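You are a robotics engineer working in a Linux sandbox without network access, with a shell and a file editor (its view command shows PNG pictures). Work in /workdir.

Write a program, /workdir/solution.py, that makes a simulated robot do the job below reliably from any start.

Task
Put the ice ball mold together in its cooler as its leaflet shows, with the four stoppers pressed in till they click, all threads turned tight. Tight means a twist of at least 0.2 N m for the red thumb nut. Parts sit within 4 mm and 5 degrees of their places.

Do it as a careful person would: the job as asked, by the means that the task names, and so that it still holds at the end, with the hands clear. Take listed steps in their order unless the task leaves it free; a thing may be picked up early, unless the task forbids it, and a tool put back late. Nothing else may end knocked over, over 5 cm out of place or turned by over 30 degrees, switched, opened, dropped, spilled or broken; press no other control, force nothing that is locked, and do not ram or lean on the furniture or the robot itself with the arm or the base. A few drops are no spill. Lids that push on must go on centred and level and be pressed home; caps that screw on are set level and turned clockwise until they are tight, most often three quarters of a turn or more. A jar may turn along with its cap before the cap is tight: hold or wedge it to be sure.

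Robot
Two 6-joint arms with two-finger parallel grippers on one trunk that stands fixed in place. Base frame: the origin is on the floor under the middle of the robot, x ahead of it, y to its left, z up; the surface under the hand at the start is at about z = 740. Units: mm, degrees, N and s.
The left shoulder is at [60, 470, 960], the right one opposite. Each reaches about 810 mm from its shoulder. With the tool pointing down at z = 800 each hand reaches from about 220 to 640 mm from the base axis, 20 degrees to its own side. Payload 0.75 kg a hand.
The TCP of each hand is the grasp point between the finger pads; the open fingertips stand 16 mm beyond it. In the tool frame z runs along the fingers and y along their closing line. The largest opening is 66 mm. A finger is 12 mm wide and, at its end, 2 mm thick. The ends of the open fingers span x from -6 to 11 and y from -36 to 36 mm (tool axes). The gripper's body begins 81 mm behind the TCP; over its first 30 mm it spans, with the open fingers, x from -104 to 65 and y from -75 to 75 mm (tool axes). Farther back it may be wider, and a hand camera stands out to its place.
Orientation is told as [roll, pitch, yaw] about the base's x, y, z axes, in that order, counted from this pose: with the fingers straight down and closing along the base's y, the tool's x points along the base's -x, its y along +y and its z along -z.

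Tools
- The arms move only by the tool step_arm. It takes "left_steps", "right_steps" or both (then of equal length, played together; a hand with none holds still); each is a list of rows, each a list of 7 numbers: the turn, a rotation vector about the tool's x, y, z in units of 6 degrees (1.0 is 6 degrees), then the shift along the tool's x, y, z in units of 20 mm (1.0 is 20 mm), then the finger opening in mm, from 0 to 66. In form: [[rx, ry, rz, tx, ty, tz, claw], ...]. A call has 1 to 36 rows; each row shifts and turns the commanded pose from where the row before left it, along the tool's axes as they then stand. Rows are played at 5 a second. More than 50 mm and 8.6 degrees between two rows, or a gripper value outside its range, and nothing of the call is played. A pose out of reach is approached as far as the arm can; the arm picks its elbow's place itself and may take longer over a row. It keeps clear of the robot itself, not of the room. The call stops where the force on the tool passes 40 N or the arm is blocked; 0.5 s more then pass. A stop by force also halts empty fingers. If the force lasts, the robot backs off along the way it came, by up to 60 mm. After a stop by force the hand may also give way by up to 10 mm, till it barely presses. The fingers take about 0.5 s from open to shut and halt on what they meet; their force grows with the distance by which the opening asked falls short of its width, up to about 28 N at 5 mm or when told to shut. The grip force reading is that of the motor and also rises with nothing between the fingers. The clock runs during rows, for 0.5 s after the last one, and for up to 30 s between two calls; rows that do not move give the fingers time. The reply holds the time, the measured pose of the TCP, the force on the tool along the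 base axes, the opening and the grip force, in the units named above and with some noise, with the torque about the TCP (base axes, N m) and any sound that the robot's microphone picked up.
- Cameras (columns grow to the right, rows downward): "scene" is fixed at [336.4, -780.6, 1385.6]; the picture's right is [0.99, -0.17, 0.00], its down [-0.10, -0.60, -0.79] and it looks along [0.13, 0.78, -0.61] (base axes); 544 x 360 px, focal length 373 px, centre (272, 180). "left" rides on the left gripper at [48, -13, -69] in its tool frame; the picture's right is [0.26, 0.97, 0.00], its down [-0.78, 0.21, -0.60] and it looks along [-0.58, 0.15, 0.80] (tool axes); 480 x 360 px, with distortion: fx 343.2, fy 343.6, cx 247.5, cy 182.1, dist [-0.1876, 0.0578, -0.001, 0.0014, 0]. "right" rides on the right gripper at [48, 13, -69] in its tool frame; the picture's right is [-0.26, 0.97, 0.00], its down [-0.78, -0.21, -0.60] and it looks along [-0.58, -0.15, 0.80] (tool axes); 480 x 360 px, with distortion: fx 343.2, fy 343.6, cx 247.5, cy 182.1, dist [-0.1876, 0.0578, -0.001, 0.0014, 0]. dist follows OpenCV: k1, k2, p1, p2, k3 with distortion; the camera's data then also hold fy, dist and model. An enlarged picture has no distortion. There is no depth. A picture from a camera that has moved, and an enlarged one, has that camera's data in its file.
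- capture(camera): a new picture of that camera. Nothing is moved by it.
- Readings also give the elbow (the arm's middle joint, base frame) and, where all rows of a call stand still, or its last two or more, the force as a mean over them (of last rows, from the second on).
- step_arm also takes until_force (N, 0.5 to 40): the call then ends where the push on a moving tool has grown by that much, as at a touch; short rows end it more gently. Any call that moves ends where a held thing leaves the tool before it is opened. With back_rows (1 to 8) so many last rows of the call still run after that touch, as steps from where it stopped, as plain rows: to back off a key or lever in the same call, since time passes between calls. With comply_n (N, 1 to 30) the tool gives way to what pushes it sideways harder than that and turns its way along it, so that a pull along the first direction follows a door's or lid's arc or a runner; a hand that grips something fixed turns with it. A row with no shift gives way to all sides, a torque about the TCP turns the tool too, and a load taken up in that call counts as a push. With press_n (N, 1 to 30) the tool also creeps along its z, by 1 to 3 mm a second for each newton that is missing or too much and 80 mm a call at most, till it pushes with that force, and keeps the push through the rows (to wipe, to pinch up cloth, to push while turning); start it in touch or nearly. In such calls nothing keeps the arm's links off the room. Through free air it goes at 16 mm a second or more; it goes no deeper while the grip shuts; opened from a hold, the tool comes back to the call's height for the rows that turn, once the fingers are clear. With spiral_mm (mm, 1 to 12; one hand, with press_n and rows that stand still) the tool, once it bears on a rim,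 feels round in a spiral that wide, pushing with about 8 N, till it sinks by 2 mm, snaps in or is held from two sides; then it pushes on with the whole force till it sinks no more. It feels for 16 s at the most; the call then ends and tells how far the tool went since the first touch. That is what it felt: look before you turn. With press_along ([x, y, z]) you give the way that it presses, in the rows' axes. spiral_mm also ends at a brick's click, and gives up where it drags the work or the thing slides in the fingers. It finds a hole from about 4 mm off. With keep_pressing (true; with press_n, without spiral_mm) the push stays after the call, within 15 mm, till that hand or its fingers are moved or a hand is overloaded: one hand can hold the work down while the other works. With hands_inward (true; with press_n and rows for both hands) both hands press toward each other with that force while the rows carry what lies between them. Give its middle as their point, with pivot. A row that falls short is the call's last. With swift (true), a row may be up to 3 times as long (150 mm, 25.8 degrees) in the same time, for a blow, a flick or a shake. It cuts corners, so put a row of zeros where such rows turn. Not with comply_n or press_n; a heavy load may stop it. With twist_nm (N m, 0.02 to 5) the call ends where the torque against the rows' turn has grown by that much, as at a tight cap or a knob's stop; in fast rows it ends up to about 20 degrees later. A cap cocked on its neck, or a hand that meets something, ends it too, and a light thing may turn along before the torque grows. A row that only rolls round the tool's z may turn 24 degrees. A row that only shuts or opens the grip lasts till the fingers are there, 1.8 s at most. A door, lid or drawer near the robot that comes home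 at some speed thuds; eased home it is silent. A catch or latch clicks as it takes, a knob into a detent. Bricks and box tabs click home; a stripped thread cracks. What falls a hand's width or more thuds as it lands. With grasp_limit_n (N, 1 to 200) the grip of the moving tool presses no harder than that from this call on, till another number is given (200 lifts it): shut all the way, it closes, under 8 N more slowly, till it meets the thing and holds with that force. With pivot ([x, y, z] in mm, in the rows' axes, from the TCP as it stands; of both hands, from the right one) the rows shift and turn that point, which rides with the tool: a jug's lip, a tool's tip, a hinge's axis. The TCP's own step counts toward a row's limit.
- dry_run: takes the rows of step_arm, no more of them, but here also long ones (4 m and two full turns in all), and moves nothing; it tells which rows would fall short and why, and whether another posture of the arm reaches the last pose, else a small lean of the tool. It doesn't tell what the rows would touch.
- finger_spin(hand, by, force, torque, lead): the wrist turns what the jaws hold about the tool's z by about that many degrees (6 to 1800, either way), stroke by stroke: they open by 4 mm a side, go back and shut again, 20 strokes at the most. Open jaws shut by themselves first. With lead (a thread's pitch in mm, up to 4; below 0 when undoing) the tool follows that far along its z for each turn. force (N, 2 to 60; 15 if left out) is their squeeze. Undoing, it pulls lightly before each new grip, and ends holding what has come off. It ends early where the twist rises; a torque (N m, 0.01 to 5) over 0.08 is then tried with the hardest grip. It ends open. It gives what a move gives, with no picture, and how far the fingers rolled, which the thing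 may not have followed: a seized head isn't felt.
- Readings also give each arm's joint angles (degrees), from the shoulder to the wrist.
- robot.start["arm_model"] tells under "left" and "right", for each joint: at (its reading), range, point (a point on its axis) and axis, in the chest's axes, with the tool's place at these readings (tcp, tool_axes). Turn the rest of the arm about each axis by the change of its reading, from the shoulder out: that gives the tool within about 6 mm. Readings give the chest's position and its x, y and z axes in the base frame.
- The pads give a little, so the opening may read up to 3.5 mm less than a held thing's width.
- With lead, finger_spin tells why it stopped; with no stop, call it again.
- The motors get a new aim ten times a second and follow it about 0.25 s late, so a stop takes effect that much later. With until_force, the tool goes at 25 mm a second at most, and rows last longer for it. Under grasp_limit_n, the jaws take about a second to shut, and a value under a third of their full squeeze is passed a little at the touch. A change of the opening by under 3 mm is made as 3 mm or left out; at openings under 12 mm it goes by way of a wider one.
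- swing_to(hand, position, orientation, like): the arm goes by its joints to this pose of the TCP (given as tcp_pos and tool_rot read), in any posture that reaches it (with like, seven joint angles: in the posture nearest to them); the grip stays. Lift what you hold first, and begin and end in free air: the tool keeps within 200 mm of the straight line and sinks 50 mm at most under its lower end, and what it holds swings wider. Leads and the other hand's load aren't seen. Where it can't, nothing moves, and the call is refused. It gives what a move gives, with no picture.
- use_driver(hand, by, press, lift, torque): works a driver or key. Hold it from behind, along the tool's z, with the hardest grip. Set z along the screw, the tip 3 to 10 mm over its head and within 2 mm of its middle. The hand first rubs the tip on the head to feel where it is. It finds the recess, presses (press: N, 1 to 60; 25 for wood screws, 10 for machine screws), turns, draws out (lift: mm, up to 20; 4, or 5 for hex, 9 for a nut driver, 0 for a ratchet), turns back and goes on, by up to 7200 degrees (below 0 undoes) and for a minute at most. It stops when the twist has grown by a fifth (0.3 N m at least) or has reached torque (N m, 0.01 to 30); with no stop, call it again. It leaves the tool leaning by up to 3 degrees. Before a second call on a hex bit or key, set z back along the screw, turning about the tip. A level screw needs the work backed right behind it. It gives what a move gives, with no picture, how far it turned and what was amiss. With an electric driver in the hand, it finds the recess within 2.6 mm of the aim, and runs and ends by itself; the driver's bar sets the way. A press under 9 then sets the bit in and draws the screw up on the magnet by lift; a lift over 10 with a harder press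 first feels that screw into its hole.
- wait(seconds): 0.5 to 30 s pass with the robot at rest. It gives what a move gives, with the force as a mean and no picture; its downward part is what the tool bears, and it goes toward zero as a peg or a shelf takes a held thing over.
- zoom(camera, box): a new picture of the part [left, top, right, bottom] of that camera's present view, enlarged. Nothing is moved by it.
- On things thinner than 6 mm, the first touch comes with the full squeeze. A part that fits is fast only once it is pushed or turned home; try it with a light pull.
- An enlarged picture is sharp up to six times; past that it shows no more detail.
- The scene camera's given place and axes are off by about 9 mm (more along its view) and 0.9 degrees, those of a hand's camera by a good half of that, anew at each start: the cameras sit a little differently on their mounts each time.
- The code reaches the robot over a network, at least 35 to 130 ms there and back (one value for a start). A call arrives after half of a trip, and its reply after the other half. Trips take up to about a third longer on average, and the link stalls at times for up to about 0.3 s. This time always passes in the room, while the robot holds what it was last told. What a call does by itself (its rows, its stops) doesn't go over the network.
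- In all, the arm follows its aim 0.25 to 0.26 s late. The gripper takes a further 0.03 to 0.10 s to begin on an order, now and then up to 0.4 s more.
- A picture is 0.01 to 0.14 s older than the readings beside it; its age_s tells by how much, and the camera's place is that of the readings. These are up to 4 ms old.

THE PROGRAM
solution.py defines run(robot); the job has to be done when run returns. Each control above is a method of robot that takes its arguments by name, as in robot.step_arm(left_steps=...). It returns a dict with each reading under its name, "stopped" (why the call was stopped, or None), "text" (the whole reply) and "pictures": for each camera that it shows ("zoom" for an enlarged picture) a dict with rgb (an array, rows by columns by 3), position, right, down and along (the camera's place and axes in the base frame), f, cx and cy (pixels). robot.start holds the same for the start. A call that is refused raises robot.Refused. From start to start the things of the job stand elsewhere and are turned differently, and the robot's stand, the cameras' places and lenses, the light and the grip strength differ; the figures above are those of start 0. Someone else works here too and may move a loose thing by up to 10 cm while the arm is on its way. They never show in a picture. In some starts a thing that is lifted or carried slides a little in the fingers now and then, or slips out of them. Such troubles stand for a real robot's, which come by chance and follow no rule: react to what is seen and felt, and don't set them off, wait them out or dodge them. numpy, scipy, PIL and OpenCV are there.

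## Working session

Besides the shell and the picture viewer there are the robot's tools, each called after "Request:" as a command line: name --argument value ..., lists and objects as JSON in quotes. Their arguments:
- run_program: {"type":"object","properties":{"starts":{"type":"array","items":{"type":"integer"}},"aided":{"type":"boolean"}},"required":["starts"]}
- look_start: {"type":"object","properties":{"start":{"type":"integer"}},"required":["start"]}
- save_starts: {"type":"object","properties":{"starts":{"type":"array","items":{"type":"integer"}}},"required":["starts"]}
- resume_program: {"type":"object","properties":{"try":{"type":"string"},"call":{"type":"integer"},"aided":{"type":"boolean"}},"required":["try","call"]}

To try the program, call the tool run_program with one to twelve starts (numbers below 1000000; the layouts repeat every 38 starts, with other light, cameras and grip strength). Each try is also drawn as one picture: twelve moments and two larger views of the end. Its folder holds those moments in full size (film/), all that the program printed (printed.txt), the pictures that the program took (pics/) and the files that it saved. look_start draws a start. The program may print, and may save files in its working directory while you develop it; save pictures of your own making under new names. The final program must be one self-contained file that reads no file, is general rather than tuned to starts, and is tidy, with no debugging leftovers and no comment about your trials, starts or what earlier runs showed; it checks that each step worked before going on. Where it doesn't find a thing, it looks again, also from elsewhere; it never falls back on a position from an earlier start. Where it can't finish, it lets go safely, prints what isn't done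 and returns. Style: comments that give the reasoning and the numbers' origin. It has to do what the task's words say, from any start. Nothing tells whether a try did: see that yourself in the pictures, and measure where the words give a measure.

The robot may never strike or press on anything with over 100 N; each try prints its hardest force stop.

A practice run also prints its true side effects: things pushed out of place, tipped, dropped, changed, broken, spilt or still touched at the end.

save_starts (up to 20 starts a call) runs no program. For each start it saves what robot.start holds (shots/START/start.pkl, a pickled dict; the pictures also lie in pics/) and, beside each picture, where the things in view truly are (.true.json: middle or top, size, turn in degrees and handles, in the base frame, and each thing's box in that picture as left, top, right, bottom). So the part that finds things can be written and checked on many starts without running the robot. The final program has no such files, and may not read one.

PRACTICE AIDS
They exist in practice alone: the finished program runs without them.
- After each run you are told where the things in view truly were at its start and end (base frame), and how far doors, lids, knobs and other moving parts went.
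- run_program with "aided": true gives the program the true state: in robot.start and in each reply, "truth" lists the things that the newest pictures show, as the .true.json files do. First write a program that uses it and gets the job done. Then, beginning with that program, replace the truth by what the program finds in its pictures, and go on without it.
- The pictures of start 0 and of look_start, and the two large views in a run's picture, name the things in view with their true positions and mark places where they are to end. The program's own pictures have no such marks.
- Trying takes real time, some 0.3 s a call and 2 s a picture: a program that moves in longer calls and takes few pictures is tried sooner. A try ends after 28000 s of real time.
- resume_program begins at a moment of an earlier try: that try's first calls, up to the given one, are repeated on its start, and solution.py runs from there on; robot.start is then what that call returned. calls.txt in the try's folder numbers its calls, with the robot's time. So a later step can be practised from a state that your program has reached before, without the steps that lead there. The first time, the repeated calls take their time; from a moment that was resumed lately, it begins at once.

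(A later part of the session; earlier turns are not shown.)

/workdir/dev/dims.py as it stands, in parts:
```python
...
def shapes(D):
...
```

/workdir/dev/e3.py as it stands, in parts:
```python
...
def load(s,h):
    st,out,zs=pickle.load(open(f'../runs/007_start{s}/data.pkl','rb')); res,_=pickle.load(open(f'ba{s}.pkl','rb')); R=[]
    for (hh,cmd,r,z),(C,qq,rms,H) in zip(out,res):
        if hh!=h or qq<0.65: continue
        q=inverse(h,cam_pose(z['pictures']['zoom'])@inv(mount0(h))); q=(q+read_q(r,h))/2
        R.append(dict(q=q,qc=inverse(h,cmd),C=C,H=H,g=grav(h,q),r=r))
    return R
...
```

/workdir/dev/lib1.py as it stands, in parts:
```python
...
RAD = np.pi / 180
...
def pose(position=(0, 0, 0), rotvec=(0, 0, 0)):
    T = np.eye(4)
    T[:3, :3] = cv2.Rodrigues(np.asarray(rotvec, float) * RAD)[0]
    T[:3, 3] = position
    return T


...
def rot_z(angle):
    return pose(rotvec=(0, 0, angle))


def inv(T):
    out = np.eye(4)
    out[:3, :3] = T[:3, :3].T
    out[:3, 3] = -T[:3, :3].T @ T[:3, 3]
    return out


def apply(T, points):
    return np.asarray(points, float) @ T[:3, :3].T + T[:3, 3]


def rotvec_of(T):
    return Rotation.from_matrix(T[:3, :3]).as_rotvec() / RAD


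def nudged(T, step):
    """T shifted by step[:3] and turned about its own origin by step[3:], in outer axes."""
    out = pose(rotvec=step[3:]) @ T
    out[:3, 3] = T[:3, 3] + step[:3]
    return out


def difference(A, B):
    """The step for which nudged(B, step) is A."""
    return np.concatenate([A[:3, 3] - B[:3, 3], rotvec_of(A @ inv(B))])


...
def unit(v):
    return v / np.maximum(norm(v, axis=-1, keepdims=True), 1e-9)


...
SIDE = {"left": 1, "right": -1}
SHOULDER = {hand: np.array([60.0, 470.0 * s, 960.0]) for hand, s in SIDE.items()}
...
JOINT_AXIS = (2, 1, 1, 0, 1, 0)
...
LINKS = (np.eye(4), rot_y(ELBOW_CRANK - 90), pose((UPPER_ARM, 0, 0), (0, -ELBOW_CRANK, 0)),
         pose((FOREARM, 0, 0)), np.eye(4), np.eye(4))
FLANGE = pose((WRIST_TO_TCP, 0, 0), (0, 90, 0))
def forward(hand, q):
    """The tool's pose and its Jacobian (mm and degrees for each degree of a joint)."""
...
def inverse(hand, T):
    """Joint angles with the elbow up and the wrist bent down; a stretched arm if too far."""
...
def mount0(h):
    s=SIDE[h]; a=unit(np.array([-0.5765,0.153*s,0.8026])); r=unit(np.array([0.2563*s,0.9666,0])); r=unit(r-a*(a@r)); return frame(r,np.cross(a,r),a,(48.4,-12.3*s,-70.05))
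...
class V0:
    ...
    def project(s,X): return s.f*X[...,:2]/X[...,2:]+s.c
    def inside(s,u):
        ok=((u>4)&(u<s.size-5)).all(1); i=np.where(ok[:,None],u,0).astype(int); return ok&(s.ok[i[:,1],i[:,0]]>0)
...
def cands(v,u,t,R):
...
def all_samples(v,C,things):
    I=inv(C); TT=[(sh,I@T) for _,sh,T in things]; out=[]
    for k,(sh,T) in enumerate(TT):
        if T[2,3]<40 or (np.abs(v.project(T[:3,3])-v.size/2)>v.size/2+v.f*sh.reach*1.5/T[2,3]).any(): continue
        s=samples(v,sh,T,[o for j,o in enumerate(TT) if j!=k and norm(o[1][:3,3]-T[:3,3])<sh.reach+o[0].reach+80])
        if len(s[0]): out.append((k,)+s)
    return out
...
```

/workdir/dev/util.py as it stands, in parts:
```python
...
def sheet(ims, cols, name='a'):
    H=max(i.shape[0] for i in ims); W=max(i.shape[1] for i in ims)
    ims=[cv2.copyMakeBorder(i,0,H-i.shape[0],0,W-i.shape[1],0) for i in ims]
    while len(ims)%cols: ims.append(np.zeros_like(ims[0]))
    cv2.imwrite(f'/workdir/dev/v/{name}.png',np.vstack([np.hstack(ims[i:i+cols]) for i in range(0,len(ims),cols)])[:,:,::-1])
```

```bash
cd /workdir/dev; export OMP_NUM_THREADS=1 OPENBLAS_NUM_THREADS=1; cat > e5.py <<'EOF'
from lib1 import *
np.set_printoptions(precision=3,suppress=True,linewidth=220)
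ALL=pickle.load(open('kin.pkl','rb'))
for (s,h),R in ALL.items():
    lag=np.array([d['qc']-d['q'] for d in R]); g=np.array([d['g'] for d in R])
    tau=[]
    for d in R:
        J=forward(h,d['q'])[1]; r=d['r']; F=np.array(r.get(h+'_mean force',r[h+'_ft_force']))
        tau.append(J[:3].T@F/RAD/1000+J[3:].T@np.array(r[h+'_ft_torque']))
    tau=np.array(tau); print(s,h); o=[]
    for j in range(6):
        A=np.column_stack([tau[:,j],g[:,j]*(j in(1,2,3,4)),np.ones(len(R))]); x=np.linalg.lstsq(A,lag[:,j],rcond=None)[0]
        l=lag[:,j]-A[:,1:]@x[1:]
        o.append([*x,1.48*np.median(np.abs(A@x-lag[:,j])),*np.percentile(tau[:,j],[15,85]),*np.percentile(l,[15,85]),g[:,j].mean()])
    if s in (1,8): print(np.array(o))
    else: print(np.array(o)[:,[0,1,4,5]].T)
EOF
python3 e5.py
```

```text
1 left
[[-0.031  0.    -0.052  0.23  -0.253  0.434 -0.243  0.184  0.   ]
 [-0.047  0.117 -0.91   0.654  0.012  1.066 -0.65   0.569  5.122]
 [-0.09  -0.316  1.015  0.312 -3.007  3.265 -0.433  0.478  3.306]
 [-0.648  1.129 -0.155  0.335 -0.22   0.112 -0.317  0.349  0.057]
 [ 0.014  0.029 -0.024  0.342 -2.144  2.211 -0.351  0.3    0.043]
 [-3.017  0.    -0.138  0.406 -0.04   0.066 -0.445  0.416  0.004]]
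1 right
[[-0.136  0.     0.287  0.25  -0.576  0.492 -0.29   0.244  0.   ]
 [ 0.182  0.058 -0.392  0.627 -0.046  1.238 -0.493  0.686  5.453]
 [-0.08   0.285 -1.298  0.273 -3.025  3.682 -0.381  0.359  3.39 ]
 [-1.066  1.994 -0.541  0.402 -0.137  0.154 -0.382  0.497  0.032]
 [-0.002 -0.967  0.247  0.298 -2.155  2.493 -0.323  0.278  0.079]
 [-4.562  0.     0.368  0.53  -0.058  0.045 -0.514  0.481  0.011]]
34 left
[[ 0.008 -0.141 -0.114 -0.465  0.022 -3.467]
 [ 0.     0.072 -0.302  1.627 -0.186  0.   ]
 [-0.741 -0.055 -2.735 -0.169 -1.551 -0.044]
 [ 0.429  1.262  3.406  0.244  2.225  0.036]]
34 right
[[ 0.079 -0.388 -0.274  0.693  0.164 18.381]
 [ 0.     0.193  1.364 -7.971 -4.493  0.   ]
 [-0.243 -0.146 -2.659 -0.196 -1.534 -0.052]
 [ 0.26   1.046  3.476  0.212  2.273  0.049]]
0 left
[[ 0.297 -0.015 -0.159  0.291  0.035  0.663]
 [ 0.     0.16  -0.571 -0.7    0.601  0.   ]
 [-0.381 -0.264 -2.951 -0.232 -2.122 -0.065]
 [ 0.345  1.123  3.618  0.218  2.343  0.05 ]]
0 right
[[-0.179  0.102 -0.093 -1.532  0.017 -9.279]
 [ 0.     0.108 -0.762  2.478 -0.181  0.   ]
 [-0.384 -0.173 -3.138 -0.149 -1.91  -0.04 ]
 [ 0.293  1.581  4.113  0.207  2.958  0.06 ]]
8 left
[[ 0.073  0.    -0.242  0.226 -0.834  0.36  -0.206  0.211  0.   ]
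 [-0.015  0.113 -0.481  0.64  -0.11   1.491 -0.729  0.573  5.8  ]
 [-0.107 -0.113  0.274  0.302 -3.326  4.298 -0.518  0.473  3.337]
 [-0.276  0.846  0.078  0.308 -0.158  0.333 -0.338  0.282  0.066]
 [ 0.013  0.118 -0.191  0.255 -2.179  2.826 -0.287  0.254  0.091]
 [-0.846  0.    -0.294  0.399 -0.05   0.074 -0.362  0.331  0.015]]
8 right
[[-0.097  0.     0.23   0.246 -0.221  0.398 -0.231  0.24   0.   ]
 [-0.005  0.017 -0.274  0.591 -0.209  0.968 -0.477  0.518  4.323]
 [-0.064  0.28  -0.987  0.378 -2.594  3.275 -0.586  0.405  3.343]
 [-0.376  0.361 -0.686  0.322 -0.228  0.158 -0.32   0.297  0.   ]
 [-0.044 -0.232  0.135  0.368 -1.502  1.881 -0.345  0.316  0.042]
 [-1.849  0.     0.355  0.235 -0.032  0.026 -0.251  0.326  0.005]]
```

```bash
cd /workdir/dev; python3 -c "
from lib1 import *
np.set_printoptions(precision=2,suppress=True,linewidth=220)
ALL=pickle.load(open('kin.pkl','rb'))
R=ALL[1,'left']
for a,d in list(zip(R,R[1:]))[:14]:
    r=d['r']; print(np.round(d['q']-a['q']).astype(int), d['qc']-d['q'], r['left_mean force'], r['left_ft_torque'])
for (s,h),R in ALL.items():
  for mode in ('pinv','three','damp'):
    A=[];b=[]
    for d in R:
        J=forward(h,d['q'])[1]; Jv=J[:3]/RAD/1000; sg=np.clip((d['qc']-d['q'])/[.2,.4,.3,.25,.25,.25],-1,1)
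        if mode=='pinv': M=np.linalg.pinv(Jv.T)
        if mode=='three': M=np.c_[np.linalg.inv(Jv[:,:3].T),np.zeros((3,3))]
        if mode=='damp': JJ=np.vstack([Jv,J[3:]]); M=(np.linalg.inv(JJ@JJ.T+0.002*np.eye(6))@JJ)[:3]
        A.append(M*sg); b.append(d['r'].get(h+'_mean force',d['r'][h+'_ft_force']))
    A=np.vstack(A); b=np.concatenate(b); x=np.linalg.lstsq(A,b,rcond=None)[0]
    if s<2: print(s,h,mode,x,np.std(A@x-b),np.std(b))
"
```

```text
[-43  22 -56  46  27 272] [-0.1   0.35 -0.13 -0.21 -0.27  0.08] [-12.25, 8.82, -4.55] [-0.23, -0.13, 0.05]
[  20  -35   63  -22  -37 -315] [-0.07 -0.56  0.3   0.21 -0.3  -0.4 ] [9.34, -2.6, -0.81] [-0.07, 0.26, -0.07]
[-22  -1  -1   9 -19  -4] [-0.36 -0.38 -0.35  0.31 -0.41 -0.61] [0.95, 0.08, -3.42] [0.06, 0.26, -0.05]
[ 21  13 -10  29  23 298] [ 0.17  0.28  0.    0.28 -0.23 -0.09] [-8.41, 2.25, -1.07] [-0.19, -0.19, 0.03]
[ -7   8 -33  -6  30  -8] [-0.35  0.44 -0.18 -0.02 -0.12 -0.66] [-9.86, 4.67, -3.7] [-0.02, -0.26, -0.04]
[ -35   12    2   14  -19 -286] [-0.05  0.21 -0.34 -0.36 -0.36  0.01] [-4.76, 8.08, 0.8] [0.19, 0.19, 0.07]
[ 22 -28  18 -27   7  77] [ 0.43 -0.72  0.15 -0.44  0.28  0.67] [8.68, -7.05, 1.34] [-0.05, -0.27, 0.05]
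[-15  26 -24   4   8  10] [ 0.11  0.33 -0.7  -0.46  0.23  0.24] [-7.66, 9.32, -2.59] [-0.28, -0.07, 0.05]
[ 35 -34  37 -15  -7  30] [-0.13 -0.47  0.34  0.1  -0.4  -0.15] [9.04, -2.92, 1.93] [0.14, 0.21, -0.11]
[-35  55 -69  19  23 -69] [ 0.18 -0.39  0.41 -0.51 -0.16 -0.03] [-12.05, 14.83, -3.5] [-0.27, -0.1, -0.03]
[ 37 -49  63 -13 -26  32] [-0.07 -0.87  0.32 -0.07 -0.02 -0.18] [10.14, -2.68, 1.79] [0.16, 0.21, -0.04]
[-32   8   8  35 -11  -2] [-0.3   0.46  0.21 -0.27 -0.21  0.06] [0.91, -0.57, 4.36] [0.14, 0.23, 0.1]
[ -7 -16  21   7  -4 -35] [-0.03 -0.51  0.15 -0.43 -0.03  0.24] [5.22, -7.09, -0.94] [0.18, 0.14, 0.12]
[ -6  26 -53 -24  28  67] [ 0.15  0.5  -0.86 -0.74  0.27  0.55] [-5.17, 9.06, -3.23] [-0.19, -0.2, -0.03]
1 left pinv [-0.   -1.37 -3.74 -0.05 -1.22  0.  ] 4.461028849045105 6.360858723481144
1 left three [-0.05 -1.04 -1.43  0.    0.    0.  ] 4.827219735281799 6.360858723481144
1 left damp [-0.14 -1.87 -0.87  0.49  0.53  0.  ] 4.392943443631663 6.360858723481144
1 right pinv [-0.68 -1.92 -2.97 -1.58 -1.45 -0.  ] 5.424998785120918 6.940375029892517
1 right three [-0.11 -1.96 -0.87  0.    0.    0.  ] 5.084451559244727 6.940375029892517
1 right damp [-0.14 -3.03 -0.44  0.41  0.12  0.12] 3.2379422576725103 6.940375029892517
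0 left pinv [ 0.11 -1.23 -2.54  0.17 -0.31  0.  ] 5.360556052486401 6.3984691778761
0 left three [ 0.24  0.17 -1.29  0.    0.    0.  ] 5.903442956466105 6.3984691778761
0 left damp [ 0.21 -1.59 -0.62  0.19  0.43 -0.33] 5.071035081594395 6.3984691778761
0 right pinv [-0.72 -1.61 -2.47 -1.65 -0.06  0.  ] 6.255107850965153 7.209963864184029
0 right three [-0.07 -1.58 -1.1   0.    0.    0.  ] 5.840131530489118 7.209963864184029
0 right damp [-0.31 -2.72 -0.45  1.03 -0.27  0.  ] 4.2772624731721605 7.209963864184029
```

```bash
cd /workdir/dev; python3 -c "
from lib1 import *
np.set_printoptions(precision=2,suppress=True,linewidth=220)
ALL=pickle.load(open('kin.pkl','rb'))
for (s,h),R in ALL.items():
  P=[(d,np.sign(d['q']-a['q'])) for a,d in zip(R,R[1:]) if np.abs(d['q']-a['q']).min()>1.5]
  def res(x): return np.ravel([inverse(h,pose((400,0,950))@pose(x[:3],x[3:6])@pose((-400,0,-950))@forward(h,d['qc'])[0])-d['q']-x[6:12]*sg-x[12:18]*d['g'] for d,sg in P]+[x[12:18]*0.05])
  f=least_squares(res,np.zeros(18),loss='soft_l1',f_scale=0.05); print(s,h[0],'E',f.x[:6],'band',f.x[6:12],'sag',f.x[13:17],'res',1.48*np.median(np.abs(f.fun.reshape(-1,6)),0))
  for mode in (0,1e-4,1e-3,1e-2):
    A=[];b=[]
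    for d,sg in P:
        J=forward(h,d['q'])[1]; Jv=J[:3]/RAD/1000
        JJ=np.vstack([Jv,J[3:]]); M=(np.linalg.inv(JJ@JJ.T+mode*np.eye(6))@JJ); w=np.array([1,1,1,20,20,20])
        A.append(M*sg*w[:,None]); b.append(np.r_[d['r'].get(h+'_mean force',d['r'][h+'_ft_force']),d['r'][h+'_ft_torque']]*w)
    A=np.array(A); b=np.array(b)
    if s==1 and h=='left':
      for sl in (slice(0,3),slice(3,6)):
        a=A[:,sl].reshape(-1,6); bb=b[:,sl].ravel(); x=np.linalg.lstsq(a,bb,rcond=1e-4)[0]; print('   ',mode,x,np.std(a@x-bb),np.std(bb))
"
```

```text
1 l E [ 1.84 -0.41  8.71 -0.4  -1.07 -0.05] band [0.12 0.71 0.39 0.1  0.11 0.21] sag [-0.17 -0.13 -0.93 -0.66] res [0.16 0.25 0.24 0.21 0.27 0.23]
    0 [-0.04 -1.72 -0.86 -0.25  0.03 -0.01] 1.8026571718235513 6.513862566011728
    0 [-0.    0.02  0.03 -0.05 -0.17 -0.  ] 1.5979946026522804 2.9484124541861507
    0.0001 [-0.05 -1.73 -0.88 -0.23  0.02 -0.01] 1.7427511144469394 6.513862566011728
    0.0001 [-0.    0.02  0.02 -0.05 -0.17 -0.  ] 1.5951929349214213 2.9484124541861507
    0.001 [-0.06 -1.81 -1.02 -0.11 -0.08 -0.  ] 1.4146167408766877 6.513862566011728
    0.001 [-0.    0.03  0.01 -0.06 -0.17 -0.01] 1.5754961956591853 2.9484124541861507
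    0.01 [-0.11 -2.19 -1.73  0.48 -0.36 -0.01] 1.8699131241012776 6.513862566011728
    0.01 [-0.01  0.05 -0.02 -0.07 -0.19 -0.01] 1.5086334136319521 2.9484124541861507
1 r E [ 1.37  0.65 11.64  1.18 -0.64 -0.05] band [0.14 0.62 0.28 0.17 0.11 0.13] sag [-0.16 -0.12 -0.27 -0.73] res [0.17 0.19 0.21 0.13 0.18 0.14]
34 l E [ 0.57 -0.09  8.32 -0.44 -1.01 -0.04] band [0.18 0.63 0.35 0.19 0.19 0.28] sag [-0.15 -0.08 -0.13 -0.25] res [0.11 0.15 0.21 0.17 0.14 0.19]
34 r E [-18.62   3.48   6.66   0.62   2.75   2.21] band [0.1  0.49 0.38 0.11 0.21 0.16] sag [-0.13 -0.14 -0.32 -0.19] res [0.15 0.21 0.21 0.11 0.18 0.2 ]
0 l E [ 2.07 -0.94  9.64 -0.73 -0.55  0.1 ] band [0.07 0.61 0.35 0.16 0.19 0.26] sag [-0.11 -0.19 -0.35 -0.17] res [0.31 0.26 0.31 0.22 0.32 0.31]
0 r E [ 1.37  0.33  8.37  0.95 -0.79  0.01] band [0.11 0.6  0.36 0.1  0.15 0.16] sag [-0.14 -0.08 -0.32 -0.3 ] res [0.17 0.26 0.33 0.15 0.22 0.18]
8 l E [ 1.9   0.33  9.33 -0.67 -0.62  0.06] band [0.08 0.68 0.41 0.14 0.11 0.14] sag [-0.11 -0.13 -0.08 -0.05] res [0.18 0.17 0.23 0.16 0.17 0.28]
8 r E [ 2.55  1.92 10.55  1.   -0.57 -0.05] band [0.13 0.54 0.41 0.14 0.23 0.24] sag [-0.12 -0.15 -0.64  0.03] res [0.13 0.16 0.18 0.15 0.26 0.16]
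```

```bash
cd /workdir/dev; export OMP_NUM_THREADS=1 OPENBLAS_NUM_THREADS=1; cat > e6.py <<'EOF'
from lib1 import *; from util import *
ALL=pickle.load(open('kin.pkl','rb')); groups=[]
for (s,h),R in ALL.items():
    def resid(x):
        e=x[12:]; B=pose(SHOULDER[h])@pose(e[:3],(e[3],e[4],0))@pose(-SHOULDER[h])
        return np.r_[np.ravel([difference(d['C'],B@forward(h,d['q']+x[:6])[0]@nudged(mount0(h),x[6:12]))*[1,1,1,5,5,5] for d in R]),x*0.1]
    M=nudged(mount0(h),least_squares(resid,np.zeros(17),loss='soft_l1').x[6:12])
    st,out,zs=pickle.load(open(f'../runs/007_start{s}/data.pkl','rb')); o=[a for a in out if a[0]==h]
    p=dict(o[0][3]['pictures']['zoom']); p['rgb']=np.median([a[3]['pictures']['zoom']['rgb'] for a in o],0).astype(np.uint8)
    vs=[(V0(p),np.mean([a[2][h+'_finger_gap'] for a in o]))]
    if (s,h)==(0,'right'):
        _,a=pickle.load(open('../runs/006_start0/data.pkl','rb')); vs+=[(V0(z['pictures']['zoom']),r[h+'_finger_gap']) for n,z,r in a if n=='gap'][1:6]
    groups.append((s,h,M,vs))
pickle.dump(groups,open('fing.pkl','wb'))
EOF
python3 e6.py; cat > e7.py <<'EOF'
from lib1 import *; from util import *
groups=pickle.load(open('fing.pkl','rb'))
def pts(w,gap):
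    xa,sa,xb,sb,t0,ts,zt,y0=w; P=[];T=[]; d=np.linspace(2,30,15)
    for sy in (1,-1):
        P+=[np.c_[xa-sa*d,sy*(gap/2+y0)+0*d,zt-d], np.c_[xb+sb*d,sy*(gap/2+t0+ts*d),zt-d], np.c_[np.linspace(xa+1.5,xb-1.5,8),np.full(8,sy*(gap/2+y0)),np.full(8,zt)]]
        T+=[np.tile((-sa,0,-1),(15,1)),np.tile((sb,sy*ts,-1),(15,1)),np.tile((1,0,0),(8,1))]
    return np.vstack(P),np.vstack(T)
def Mof(x,k): return pose(x[8+7*k+1:8+7*k+4],x[8+7*k+4:8+7*k+7])@rot_z(x[8+7*k])@groups[k][2]
x=np.r_[-3,0.3,8,0.3,1.5,0.3,16,0,np.zeros(7*len(groups))]
for k,g in enumerate(groups): x[8+7*k]=-rotvec_of(g[2]@inv(mount0(g[1])))[2]
for R in (25,20,14,10,6,4,3,2):
    obs=[]
    for k,(s,h,M,vs) in enumerate(groups):
        for v,gap in vs:
            P,T=pts(x[:8],gap); I=inv(Mof(x,k)); u=v.project(apply(I,P)); t=unit(v.project(apply(I,P+0.1*T))-u); n,d,w=cands(v,u,t,R)
            obs.append((k,v,gap,n,u+n*d[:,:1],w[:,0]*v.inside(u)))
    def res(x): return np.concatenate([w*((v.project(apply(inv(Mof(x,k)),pts(x[:8],gap)[0]))-tg)*n).sum(1) for k,v,gap,n,tg,w in obs]+[(x[8:].reshape(-1,7)*[0.01,1,1,1,3,3,30]).ravel()])
    f=least_squares(res,x,loss='soft_l1',f_scale=0.5); x=f.x
print(x[:8],np.median(np.abs(f.fun))); print(x[8:].reshape(-1,7)[:,1:]); ims=[]
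for k,(s,h,M,vs) in enumerate(groups):
    print(s,h,difference(Mof(x,k),mount0(h)))
    if s==0:
      for v,gap in vs[::5]:
        im=v.rgb.copy()
        for u in v.project(apply(inv(Mof(x,k)),pts(x[:8],gap)[0])): cv2.circle(im,tuple(np.round(u).astype(int)),1,(0,255,0),-1)
        ims.append(im)
sheet(ims,3)
EOF
python3 e7.py
```

```text
[-2.48  0.16  8.13  0.24  1.21  0.32 18.47  0.78] 0.1394489887535148
[[ 0.02  0.71 -0.19  2.16 -0.04 -0.  ]
 [ 0.33 -0.8  -0.03 -2.05 -0.83  0.  ]
 [-0.42  0.35  0.62  1.12  0.35  0.  ]
 [-0.17 -0.64  0.19 -1.03 -0.2   0.  ]
 [ 0.1   0.62  0.04  1.9  -0.16 -0.  ]
 [ 0.23 -0.51 -0.29 -1.79  0.26 -0.  ]
 [ 0.08  0.6   0.29  1.83  0.01  0.  ]
 [-0.22 -0.64 -0.67 -1.3   0.13 -0.  ]]
1 left [ 0.04  0.07 -0.53  2.52  0.08  0.47]
1 right [-8.59  0.5   6.88 -2.14 -0.57 -0.1 ]
34 left [ 4.79  4.64 -0.54  1.45  0.87  0.52]
34 right [-6.17 -3.64 12.82 -0.94 -0.53 -0.71]
0 left [-2.11  1.04  1.28  2.38  0.05  0.63]
0 right [-0.39 -0.29 -4.93 -1.42 -0.13 -1.23]
8 left [ 2.31  1.16 -4.52  2.03 -0.28  0.69]
8 right [ 5.02 -3.45 -9.02 -1.2   0.11 -0.55]
```

View /workdir/dev/v/a.png

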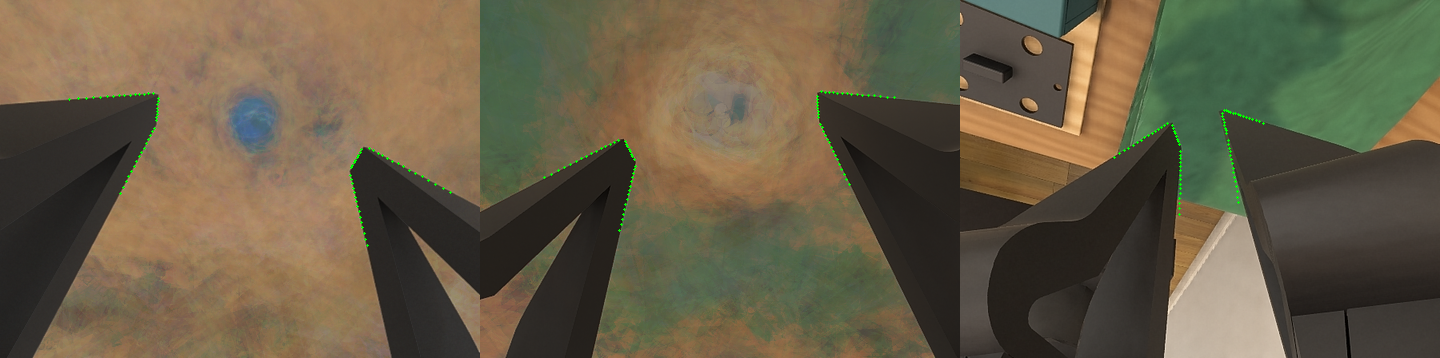

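```bash
cd /workdir/dev; export OMP_NUM_THREADS=1 OPENBLAS_NUM_THREADS=1; cat > e7.py <<'EOF'
from lib1 import *; from util import *
groups=pickle.load(open('fing.pkl','rb')); N=18
def pts(w,gap):
    P=[];T=[]; d=np.linspace(2,26,13)
    for sy,(xa,sa,xb,sb,t0,ts,zt,y0,ys) in zip((1,-1),w.reshape(2,-1)):
        P+=[np.c_[xa-sa*d,sy*(gap/2+y0+ys*d),zt-d], np.c_[xb+sb*d,sy*(gap/2+t0+ts*d),zt-d], np.c_[np.linspace(xa+1.5,xb-1.5,8),np.full(8,sy*(gap/2+y0)),np.full(8,zt)]]
        T+=[np.tile((-sa,sy*ys,-1),(13,1)),np.tile((sb,sy*ts,-1),(13,1)),np.tile((1,0,0),(8,1))]
    return np.vstack(P),np.vstack(T)
def Mof(x,k): return pose(x[N+7*k+1:N+7*k+4],x[N+7*k+4:N+7*k+7])@rot_z(x[N+7*k])@groups[k][2]
w0=np.tile([-3,0.3,8,0.3,2,0.3,16,0,0],2); x=np.r_[w0,np.zeros(7*len(groups))]
for k,g in enumerate(groups): x[N+7*k]=-rotvec_of(g[2]@inv(mount0(g[1])))[2]
for R in (25,20,14,10,6,4,3,2):
    obs=[]
    for k,(s,h,M,vs) in enumerate(groups):
        for v,gap in vs:
            P,T=pts(x[:N],gap); I=inv(Mof(x,k)); u=v.project(apply(I,P)); t=unit(v.project(apply(I,P+0.1*T))-u); n,d,w=cands(v,u,t,R)
            obs.append((k,v,gap,n,u+n*d[:,:1],w[:,0]*v.inside(u)))
    def res(x): return np.concatenate([w*((v.project(apply(inv(Mof(x,k)),pts(x[:N],gap)[0]))-tg)*n).sum(1) for k,v,gap,n,tg,w in obs]+[(x[N:].reshape(-1,7)*[0.3,1,1,1,6,6,30]).ravel(),(x[:N]-w0)*0.05])
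    f=least_squares(res,x,loss='soft_l1',f_scale=0.5); x=f.x
print(x[:N].reshape(2,-1),np.median(np.abs(f.fun))); print(x[N:].reshape(-1,7)[:,1:6])
for k,(s,h,M,vs) in enumerate(groups): print(s,h,difference(Mof(x,k),mount0(h)))
print(f.fun[:68].round(1))
EOF
python3 e7.py
```

```text
[[-0.94  0.35  9.04  0.2   1.66  0.44 15.88  0.02  0.1 ]
 [-1.23  0.36  8.59  0.2   2.26  0.43 15.94 -0.1   0.1 ]] 0.048133610681223
[[-0.03  0.11 -0.06 -0.    0.  ]
 [ 0.14 -0.08  0.05  0.01 -0.03]
 [-0.23  0.09  0.4  -0.01  0.01]
 [-0.11 -0.22 -0.15  0.02 -0.  ]
 [ 0.07  0.1   0.05 -0.01  0.  ]
 [ 0.19 -0.01 -0.08 -0.02  0.01]
 [ 0.1   0.13  0.34 -0.01  0.  ]
 [-0.16 -0.13 -0.72  0.02  0.  ]]
1 left [-0.36 -4.08  0.1   0.36  0.13 -0.62]
1 right [-9.8   3.83  6.94 -0.08  0.23  0.4 ]
34 left [ 5.31  2.4  -0.27  0.32  0.52 -0.1 ]
34 right [-6.34 -2.03 12.51  0.11 -0.33 -0.52]
0 left [-2.57 -2.52  1.6   0.48  0.21 -0.31]
0 right [-0.24  2.95 -4.09  0.35 -0.35 -0.72]
8 left [ 2.11 -2.53 -4.05  0.2  -0.28 -0.24]
8 right [ 5.17 -0.77 -8.71  0.11 -0.01 -0.14]
[-0.  -0.  -0.1 -0.1 -0.  -0.  -0.1 -0.  -0.  -0.   0.  -0.  -0.   0.1  0.1  0.2  0.1  0.   0.   0.1  0.1 -0.  -0.  -0.1 -0.  -0.1  0.  -0.   0.  -0.  -0.  -0.  -0.1 -0.1 -0.   0.1  0.   0.  -0.
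 -0.1 -0.   0.1  0.1 -0.  -0.  -0.1  0.   0.   0.   0.   0.   0.1  0.1 -0.  -0.   0.  -0.   0.  -0.  -0.   0.2  0.1  0.1  0.  -0.1 -0.1 -0.  -0.2]
```

```bash
cd /workdir/dev; export OMP_NUM_THREADS=1 OPENBLAS_NUM_THREADS=1; cat > e8.py <<'EOF'
from lib1 import *
np.set_printoptions(precision=2,suppress=True,linewidth=220)
ALL=pickle.load(open('kin.pkl','rb'))
def fk(h,q,e):
    T=pose(SHOULDER[h]); Fs=[]
    for j in range(6):
        T=T@LINKS[j]@pose(e[j,:3],e[j,3:]); Fs.append(T); T=T@pose(rotvec=np.eye(3)[JOINT_AXIS[j]]*q[j])
    return T@FLANGE,Fs
def carry(F,p):
    R=F[:3,:3]; return np.block([[R,np.cross(R.T,p-F[:3,3]).T*RAD],[0*R,R]])
summary={}
for (s,h),R in ALL.items():
    for a,d in zip(R[:1]+R,R): d['sg']=np.sign(d['q']-a['q'])
    for mode in ('min','flex','links','play','gplay','harm'):
        sd=np.zeros((10,6))+1e-4; sd[0]=[5,5,5,1,1,2]; sd[6]=[9,9,9,1,1,.5]
        for j in range(1,6):
            if mode=='links': sd[j]=[1,1,1,.3,.3,.3]
            sd[j,3+JOINT_AXIS[j]]=3
        if mode!='min': sd[7]=[0.01,.3,.3,1,1,1]
        if mode in('play','gplay','harm'): sd[8]=0.5
        if mode=='harm': sd[9]=0.5
        x=np.zeros((10,6))
        for it in range(6):
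            H=np.diag(1/sd.ravel()**2); g=-H@x.ravel(); es=[]; ch=[]
            for d in R:
                f=[d['g'],{'play':d['sg'],'gplay':np.tanh(d['g']/0.03)}.get(mode,np.sin(d['q']*RAD)),np.cos(d['q']*RAD)]
                T,Fs=fk(h,d['q']+(x[7:]*f).sum(0),x); C=T@nudged(mount0(h),x[6]); p=C[:3,3]
                Js=[carry(F,p) for F in Fs]; Jq=np.column_stack([Js[j][:,3+JOINT_AXIS[j]] for j in range(6)]); T[:3,3]=p
                J=np.hstack(Js+[carry(T,p)]+[Jq*a for a in f]); r=difference(d['C'],C); A=carry(C,p)
                W=np.linalg.inv(A@np.linalg.inv(d['H'])@A.T*10+np.diag([.15]*3+[.04]*3)**2); c=r@W@r; ch.append(c); W/=1+c/20
                H+=J.T@W@J; g+=J.T@W@r
                lever=C[:3,2]*(C[2,3]-770)/max(-C[2,2],.6); es.append(r[:3]+np.cross(r[3:]*RAD,lever))
            x+=np.linalg.solve(H,g).reshape(-1,6)
        summary.setdefault(mode,[]).append(np.median(ch))
        if mode=='flex': print(s,h[0],'at object',1.48*np.median(np.abs(es),0),'flex',x[7,1:5],'base',x[0])
        if mode in('play','gplay'): summary.setdefault(mode+'x',[]).append(x[8])
for k,v in summary.items(): print(k,np.array(v) if k[-1]!='x' or k=='flex' else np.mean(v,0))
EOF
python3 e8.py
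```

```text
1 l at object [0.27 0.25 0.27] flex [-0.01 -0.05 -0.03  0.1 ] base [-6.96 -3.34  0.46  0.27 -0.48 -0.95]
1 r at object [0.3  0.32 0.37] flex [-0.01  0.   -0.05 -0.05] base [-1.44 -0.65  0.11 -0.09  0.29  0.17]
34 l at object [0.26 0.33 0.35] flex [-0.02 -0.08  0.15  0.17] base [-2.54 -2.68  1.12  0.33 -0.22 -1.03]
34 r at object [0.4  0.29 0.45] flex [-0.02 -0.02  0.12  0.05] base [ 4.99 -1.57  1.09 -0.01  0.41 -0.1 ]
0 l at object [0.23 0.28 0.46] flex [-0.03 -0.04  0.06  0.17] base [ 2.59 -1.6   1.69  0.19 -0.37 -0.43]
0 r at object [0.22 0.32 0.52] flex [ 0.   -0.01  0.09 -0.04] base [ 0.48  1.77  0.75 -0.21  0.15  0.91]
8 l at object [0.28 0.23 0.39] flex [-0.   -0.06  0.16  0.15] base [ 1.8   0.96  0.32 -0.09 -0.2   0.41]
8 r at object [0.27 0.35 0.41] flex [-0.02 -0.06  0.2   0.19] base [-2.67 -0.67  1.24  0.03 -0.25  0.38]
min [5.71 5.62 6.78 7.48 7.45 5.68 4.87 6.93]
flex [5.68 5.47 5.31 7.08 6.38 5.68 4.25 5.7 ]
links [4.23 5.05 3.39 5.04 4.15 4.04 2.76 4.7 ]
play [4.93 5.49 5.53 5.91 6.25 5.18 3.99 5.22]
playx [ 0.01  0.01  0.01  0.    0.   -0.  ]
gplay [5.3  5.51 5.24 6.39 6.2  5.75 4.31 5.7 ]
gplayx [ 0.    0.04  0.   -0.01  0.01  0.01]
harm [4.54 5.5  5.42 5.12 4.61 4.72 2.9  4.87]
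```

```bash
cd /workdir/dev; export OMP_NUM_THREADS=1 OPENBLAS_NUM_THREADS=1
cat > e9.py <<'EOF'
from lib1 import *; from dims import *; from util import *; import json
D=json.load(open('D.json')); S={k:f() for k,f in shapes(D).items()}
from collections import defaultdict
ims=[]
col=dict(cooler=(0,200,200),hood=(0,200,200),pan=(255,255,255),dome=(255,255,255),carrier=(120,120,255),plate=(160,0,200),cup=(0,80,255),nut=(255,0,0),stopper=(255,140,0),socket=(255,255,0),wood=(0,130,0))
for s in (1,34,0,8):
  st,out,zs=pickle.load(open(f'../runs/007_start{s}/data.pkl','rb')); res,t_=pickle.load(open(f'ba{s}.pkl','rb')); th=[(n,S[n],T) for n,T in t_]
  for hh in SIDE:
    acc=defaultdict(list); woods=[]
    for (h,cmd,r,z),(C,q,_,_) in list(zip(out,res))[::3]:
        if h!=hh: continue
        v=V0(z['pictures']['zoom'],h); L=np.log(v.im+8); F=np.dstack([L[...,0]-L[...,1],L[...,2]-L[...,1],L[...,1]])
        w=(v.ok>0)&(F[...,0]>0.1)&(F[...,0]<0.5)&(F[...,1]<-0.15); wm=np.median(F[w],0); woods.append(wm); F[...,2]-=wm[2]
        acc['wood'].append(F[v.ok>0][::150])
        for k,i,X,u,t,o in all_samples(v,C,th):
            sh=th[k][1]; T=inv(C)@th[k][2]; n=unit(v.project(X+0.1*(sh.one[i]+sh.other[i])@T[:3,:3].T)-u); ui=np.round(u-3*n)[o].astype(int)
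            acc[th[k][0]].append(F[ui[:,1],ui[:,0]])
    im=np.zeros((400,400,3),np.uint8); cv2.line(im,(200,0),(200,400),(60,60,60)); cv2.line(im,(0,160),(400,160),(60,60,60))
    for k,a in acc.items():
        a=np.vstack(a); a=a[::max(1,len(a)//(6000 if k=='wood' else 900))]
        im[np.clip((160-a[:,1]*160).astype(int),0,399),np.clip((200+a[:,0]*160).astype(int),0,399)]=col[k]
        if (s==1 or s==8 and k in('stopper','nut','pan','carrier','plate')) and k!='wood' and len(a)>200: print(s,hh[0],k,np.percentile(a,[10,50,90],axis=0).T.ravel())
    print(s,hh,'wood',np.percentile(woods,[10,50,90],axis=0).T.ravel()); ims.append(im)
sheet(ims,4)
W=[];K=[]
for s in range(40):
    for h,p in pickle.load(open(f'../shots/{s}/start.pkl','rb'))['pictures'].items():
        if h=='scene': continue
        L=np.log(cv2.blur(p['rgb'].astype(np.float32),(3,3))+8); F=np.dstack([L[...,0]-L[...,1],L[...,2]-L[...,1],L[...,1]]); w=(F[...,0]>0.1)&(F[...,0]<0.6)&(F[...,1]<-0.12); W.append(np.median(F[w],0))
print(np.percentile(W,[0,5,50,95,100],axis=0).T)
EOF
python3 e9.py
```

```text
1 l cooler [-0.47 -0.32 -0.25  0.03  0.06  0.12 -0.93 -0.33 -0.09]
1 l pan [-0.01  0.02  0.13 -0.17 -0.03 -0.   -0.3   0.27  0.41]
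1 l carrier [-0.    0.03  0.08 -0.07 -0.    0.01 -0.37  0.04  0.22]
1 l cup [-0.6  -0.46 -0.32  0.28  0.35  0.44 -0.63 -0.19  0.04]
1 l dome [-0.01  0.    0.06 -0.05 -0.    0.01 -0.31  0.32  0.41]
1 l stopper [ 0.14  0.26  0.57 -0.78 -0.41 -0.29 -0.34  0.14  0.23]
1 l socket [ 0.22  0.28  0.56 -0.68 -0.39 -0.31 -0.52 -0.35 -0.17]
1 l nut [ 0.18  0.61  0.85 -0.31 -0.17 -0.06 -0.99 -0.32  0.08]
1 l plate [ 0.06  0.09  0.15 -0.16 -0.07 -0.03 -1.13 -0.74 -0.68]
1 l hood [-0.36 -0.28 -0.1   0.    0.04  0.07 -0.9  -0.71 -0.12]
1 left wood [ 0.2   0.23  0.24 -0.32 -0.3  -0.27  5.06  5.15  5.23]
1 r cooler [-0.41 -0.3  -0.14 -0.02  0.06  0.11 -1.09 -0.47 -0.1 ]
1 r pan [ 0.01  0.04  0.17 -0.19 -0.03  0.01 -0.23  0.36  0.59]
1 r carrier [ 0.02  0.04  0.08 -0.04  0.01  0.03 -0.25  0.12  0.33]
1 r cup [-0.6  -0.44 -0.27  0.28  0.34  0.45 -0.85 -0.45  0.02]
1 r dome [ 0.01  0.04  0.11 -0.09 -0.02  0.   -0.28  0.35  0.56]
1 r hood [-0.34 -0.24 -0.11  0.01  0.05  0.08 -0.97 -0.55  0.03]
1 r plate [ 0.09  0.13  0.17 -0.11 -0.05 -0.01 -0.88 -0.6  -0.34]
1 right wood [ 0.24  0.25  0.27 -0.33 -0.3  -0.29  4.86  5.01  5.16]
34 left wood [ 0.22  0.25  0.26 -0.31 -0.29 -0.27  4.87  4.96  4.99]
34 right wood [ 0.23  0.26  0.29 -0.37 -0.34 -0.31  4.66  4.86  4.96]
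0 left wood [ 0.21  0.23  0.26 -0.37 -0.35 -0.31  4.87  4.93  5.  ]
0 right wood [ 0.25  0.27  0.29 -0.42 -0.4  -0.36  4.66  4.75  4.92]
8 l pan [ 0.    0.04  0.12 -0.07 -0.02  0.   -0.18  0.34  0.51]
8 l stopper [ 0.2   0.3   0.63 -0.83 -0.53 -0.43 -0.28  0.11  0.21]
8 l nut [ 0.63  0.78  0.9  -0.27 -0.13 -0.05 -0.91 -0.37 -0.18]
8 l carrier [ 0.01  0.04  0.08 -0.03  0.02  0.03 -0.35  0.01  0.16]
8 l plate [ 0.05  0.08  0.11 -0.04 -0.01  0.01 -0.99 -0.76 -0.63]
8 left wood [ 0.25  0.26  0.27 -0.31 -0.29 -0.26  5.02  5.09  5.17]
8 r pan [ 0.01  0.07  0.17 -0.16 -0.05 -0.02 -0.03  0.4   0.64]
8 r carrier [ 0.05  0.06  0.1  -0.04  0.    0.01 -0.27  0.1   0.26]
8 r plate [ 0.09  0.12  0.14 -0.06 -0.03 -0.01 -0.87 -0.65 -0.45]
8 right wood [ 0.26  0.28  0.29 -0.34 -0.3  -0.28  4.83  4.94  5.06]
[[ 0.18  0.2   0.25  0.3   0.34]
 [-0.37 -0.35 -0.3  -0.24 -0.21]
 [ 4.56  4.72  5.    5.22  5.36]]
```

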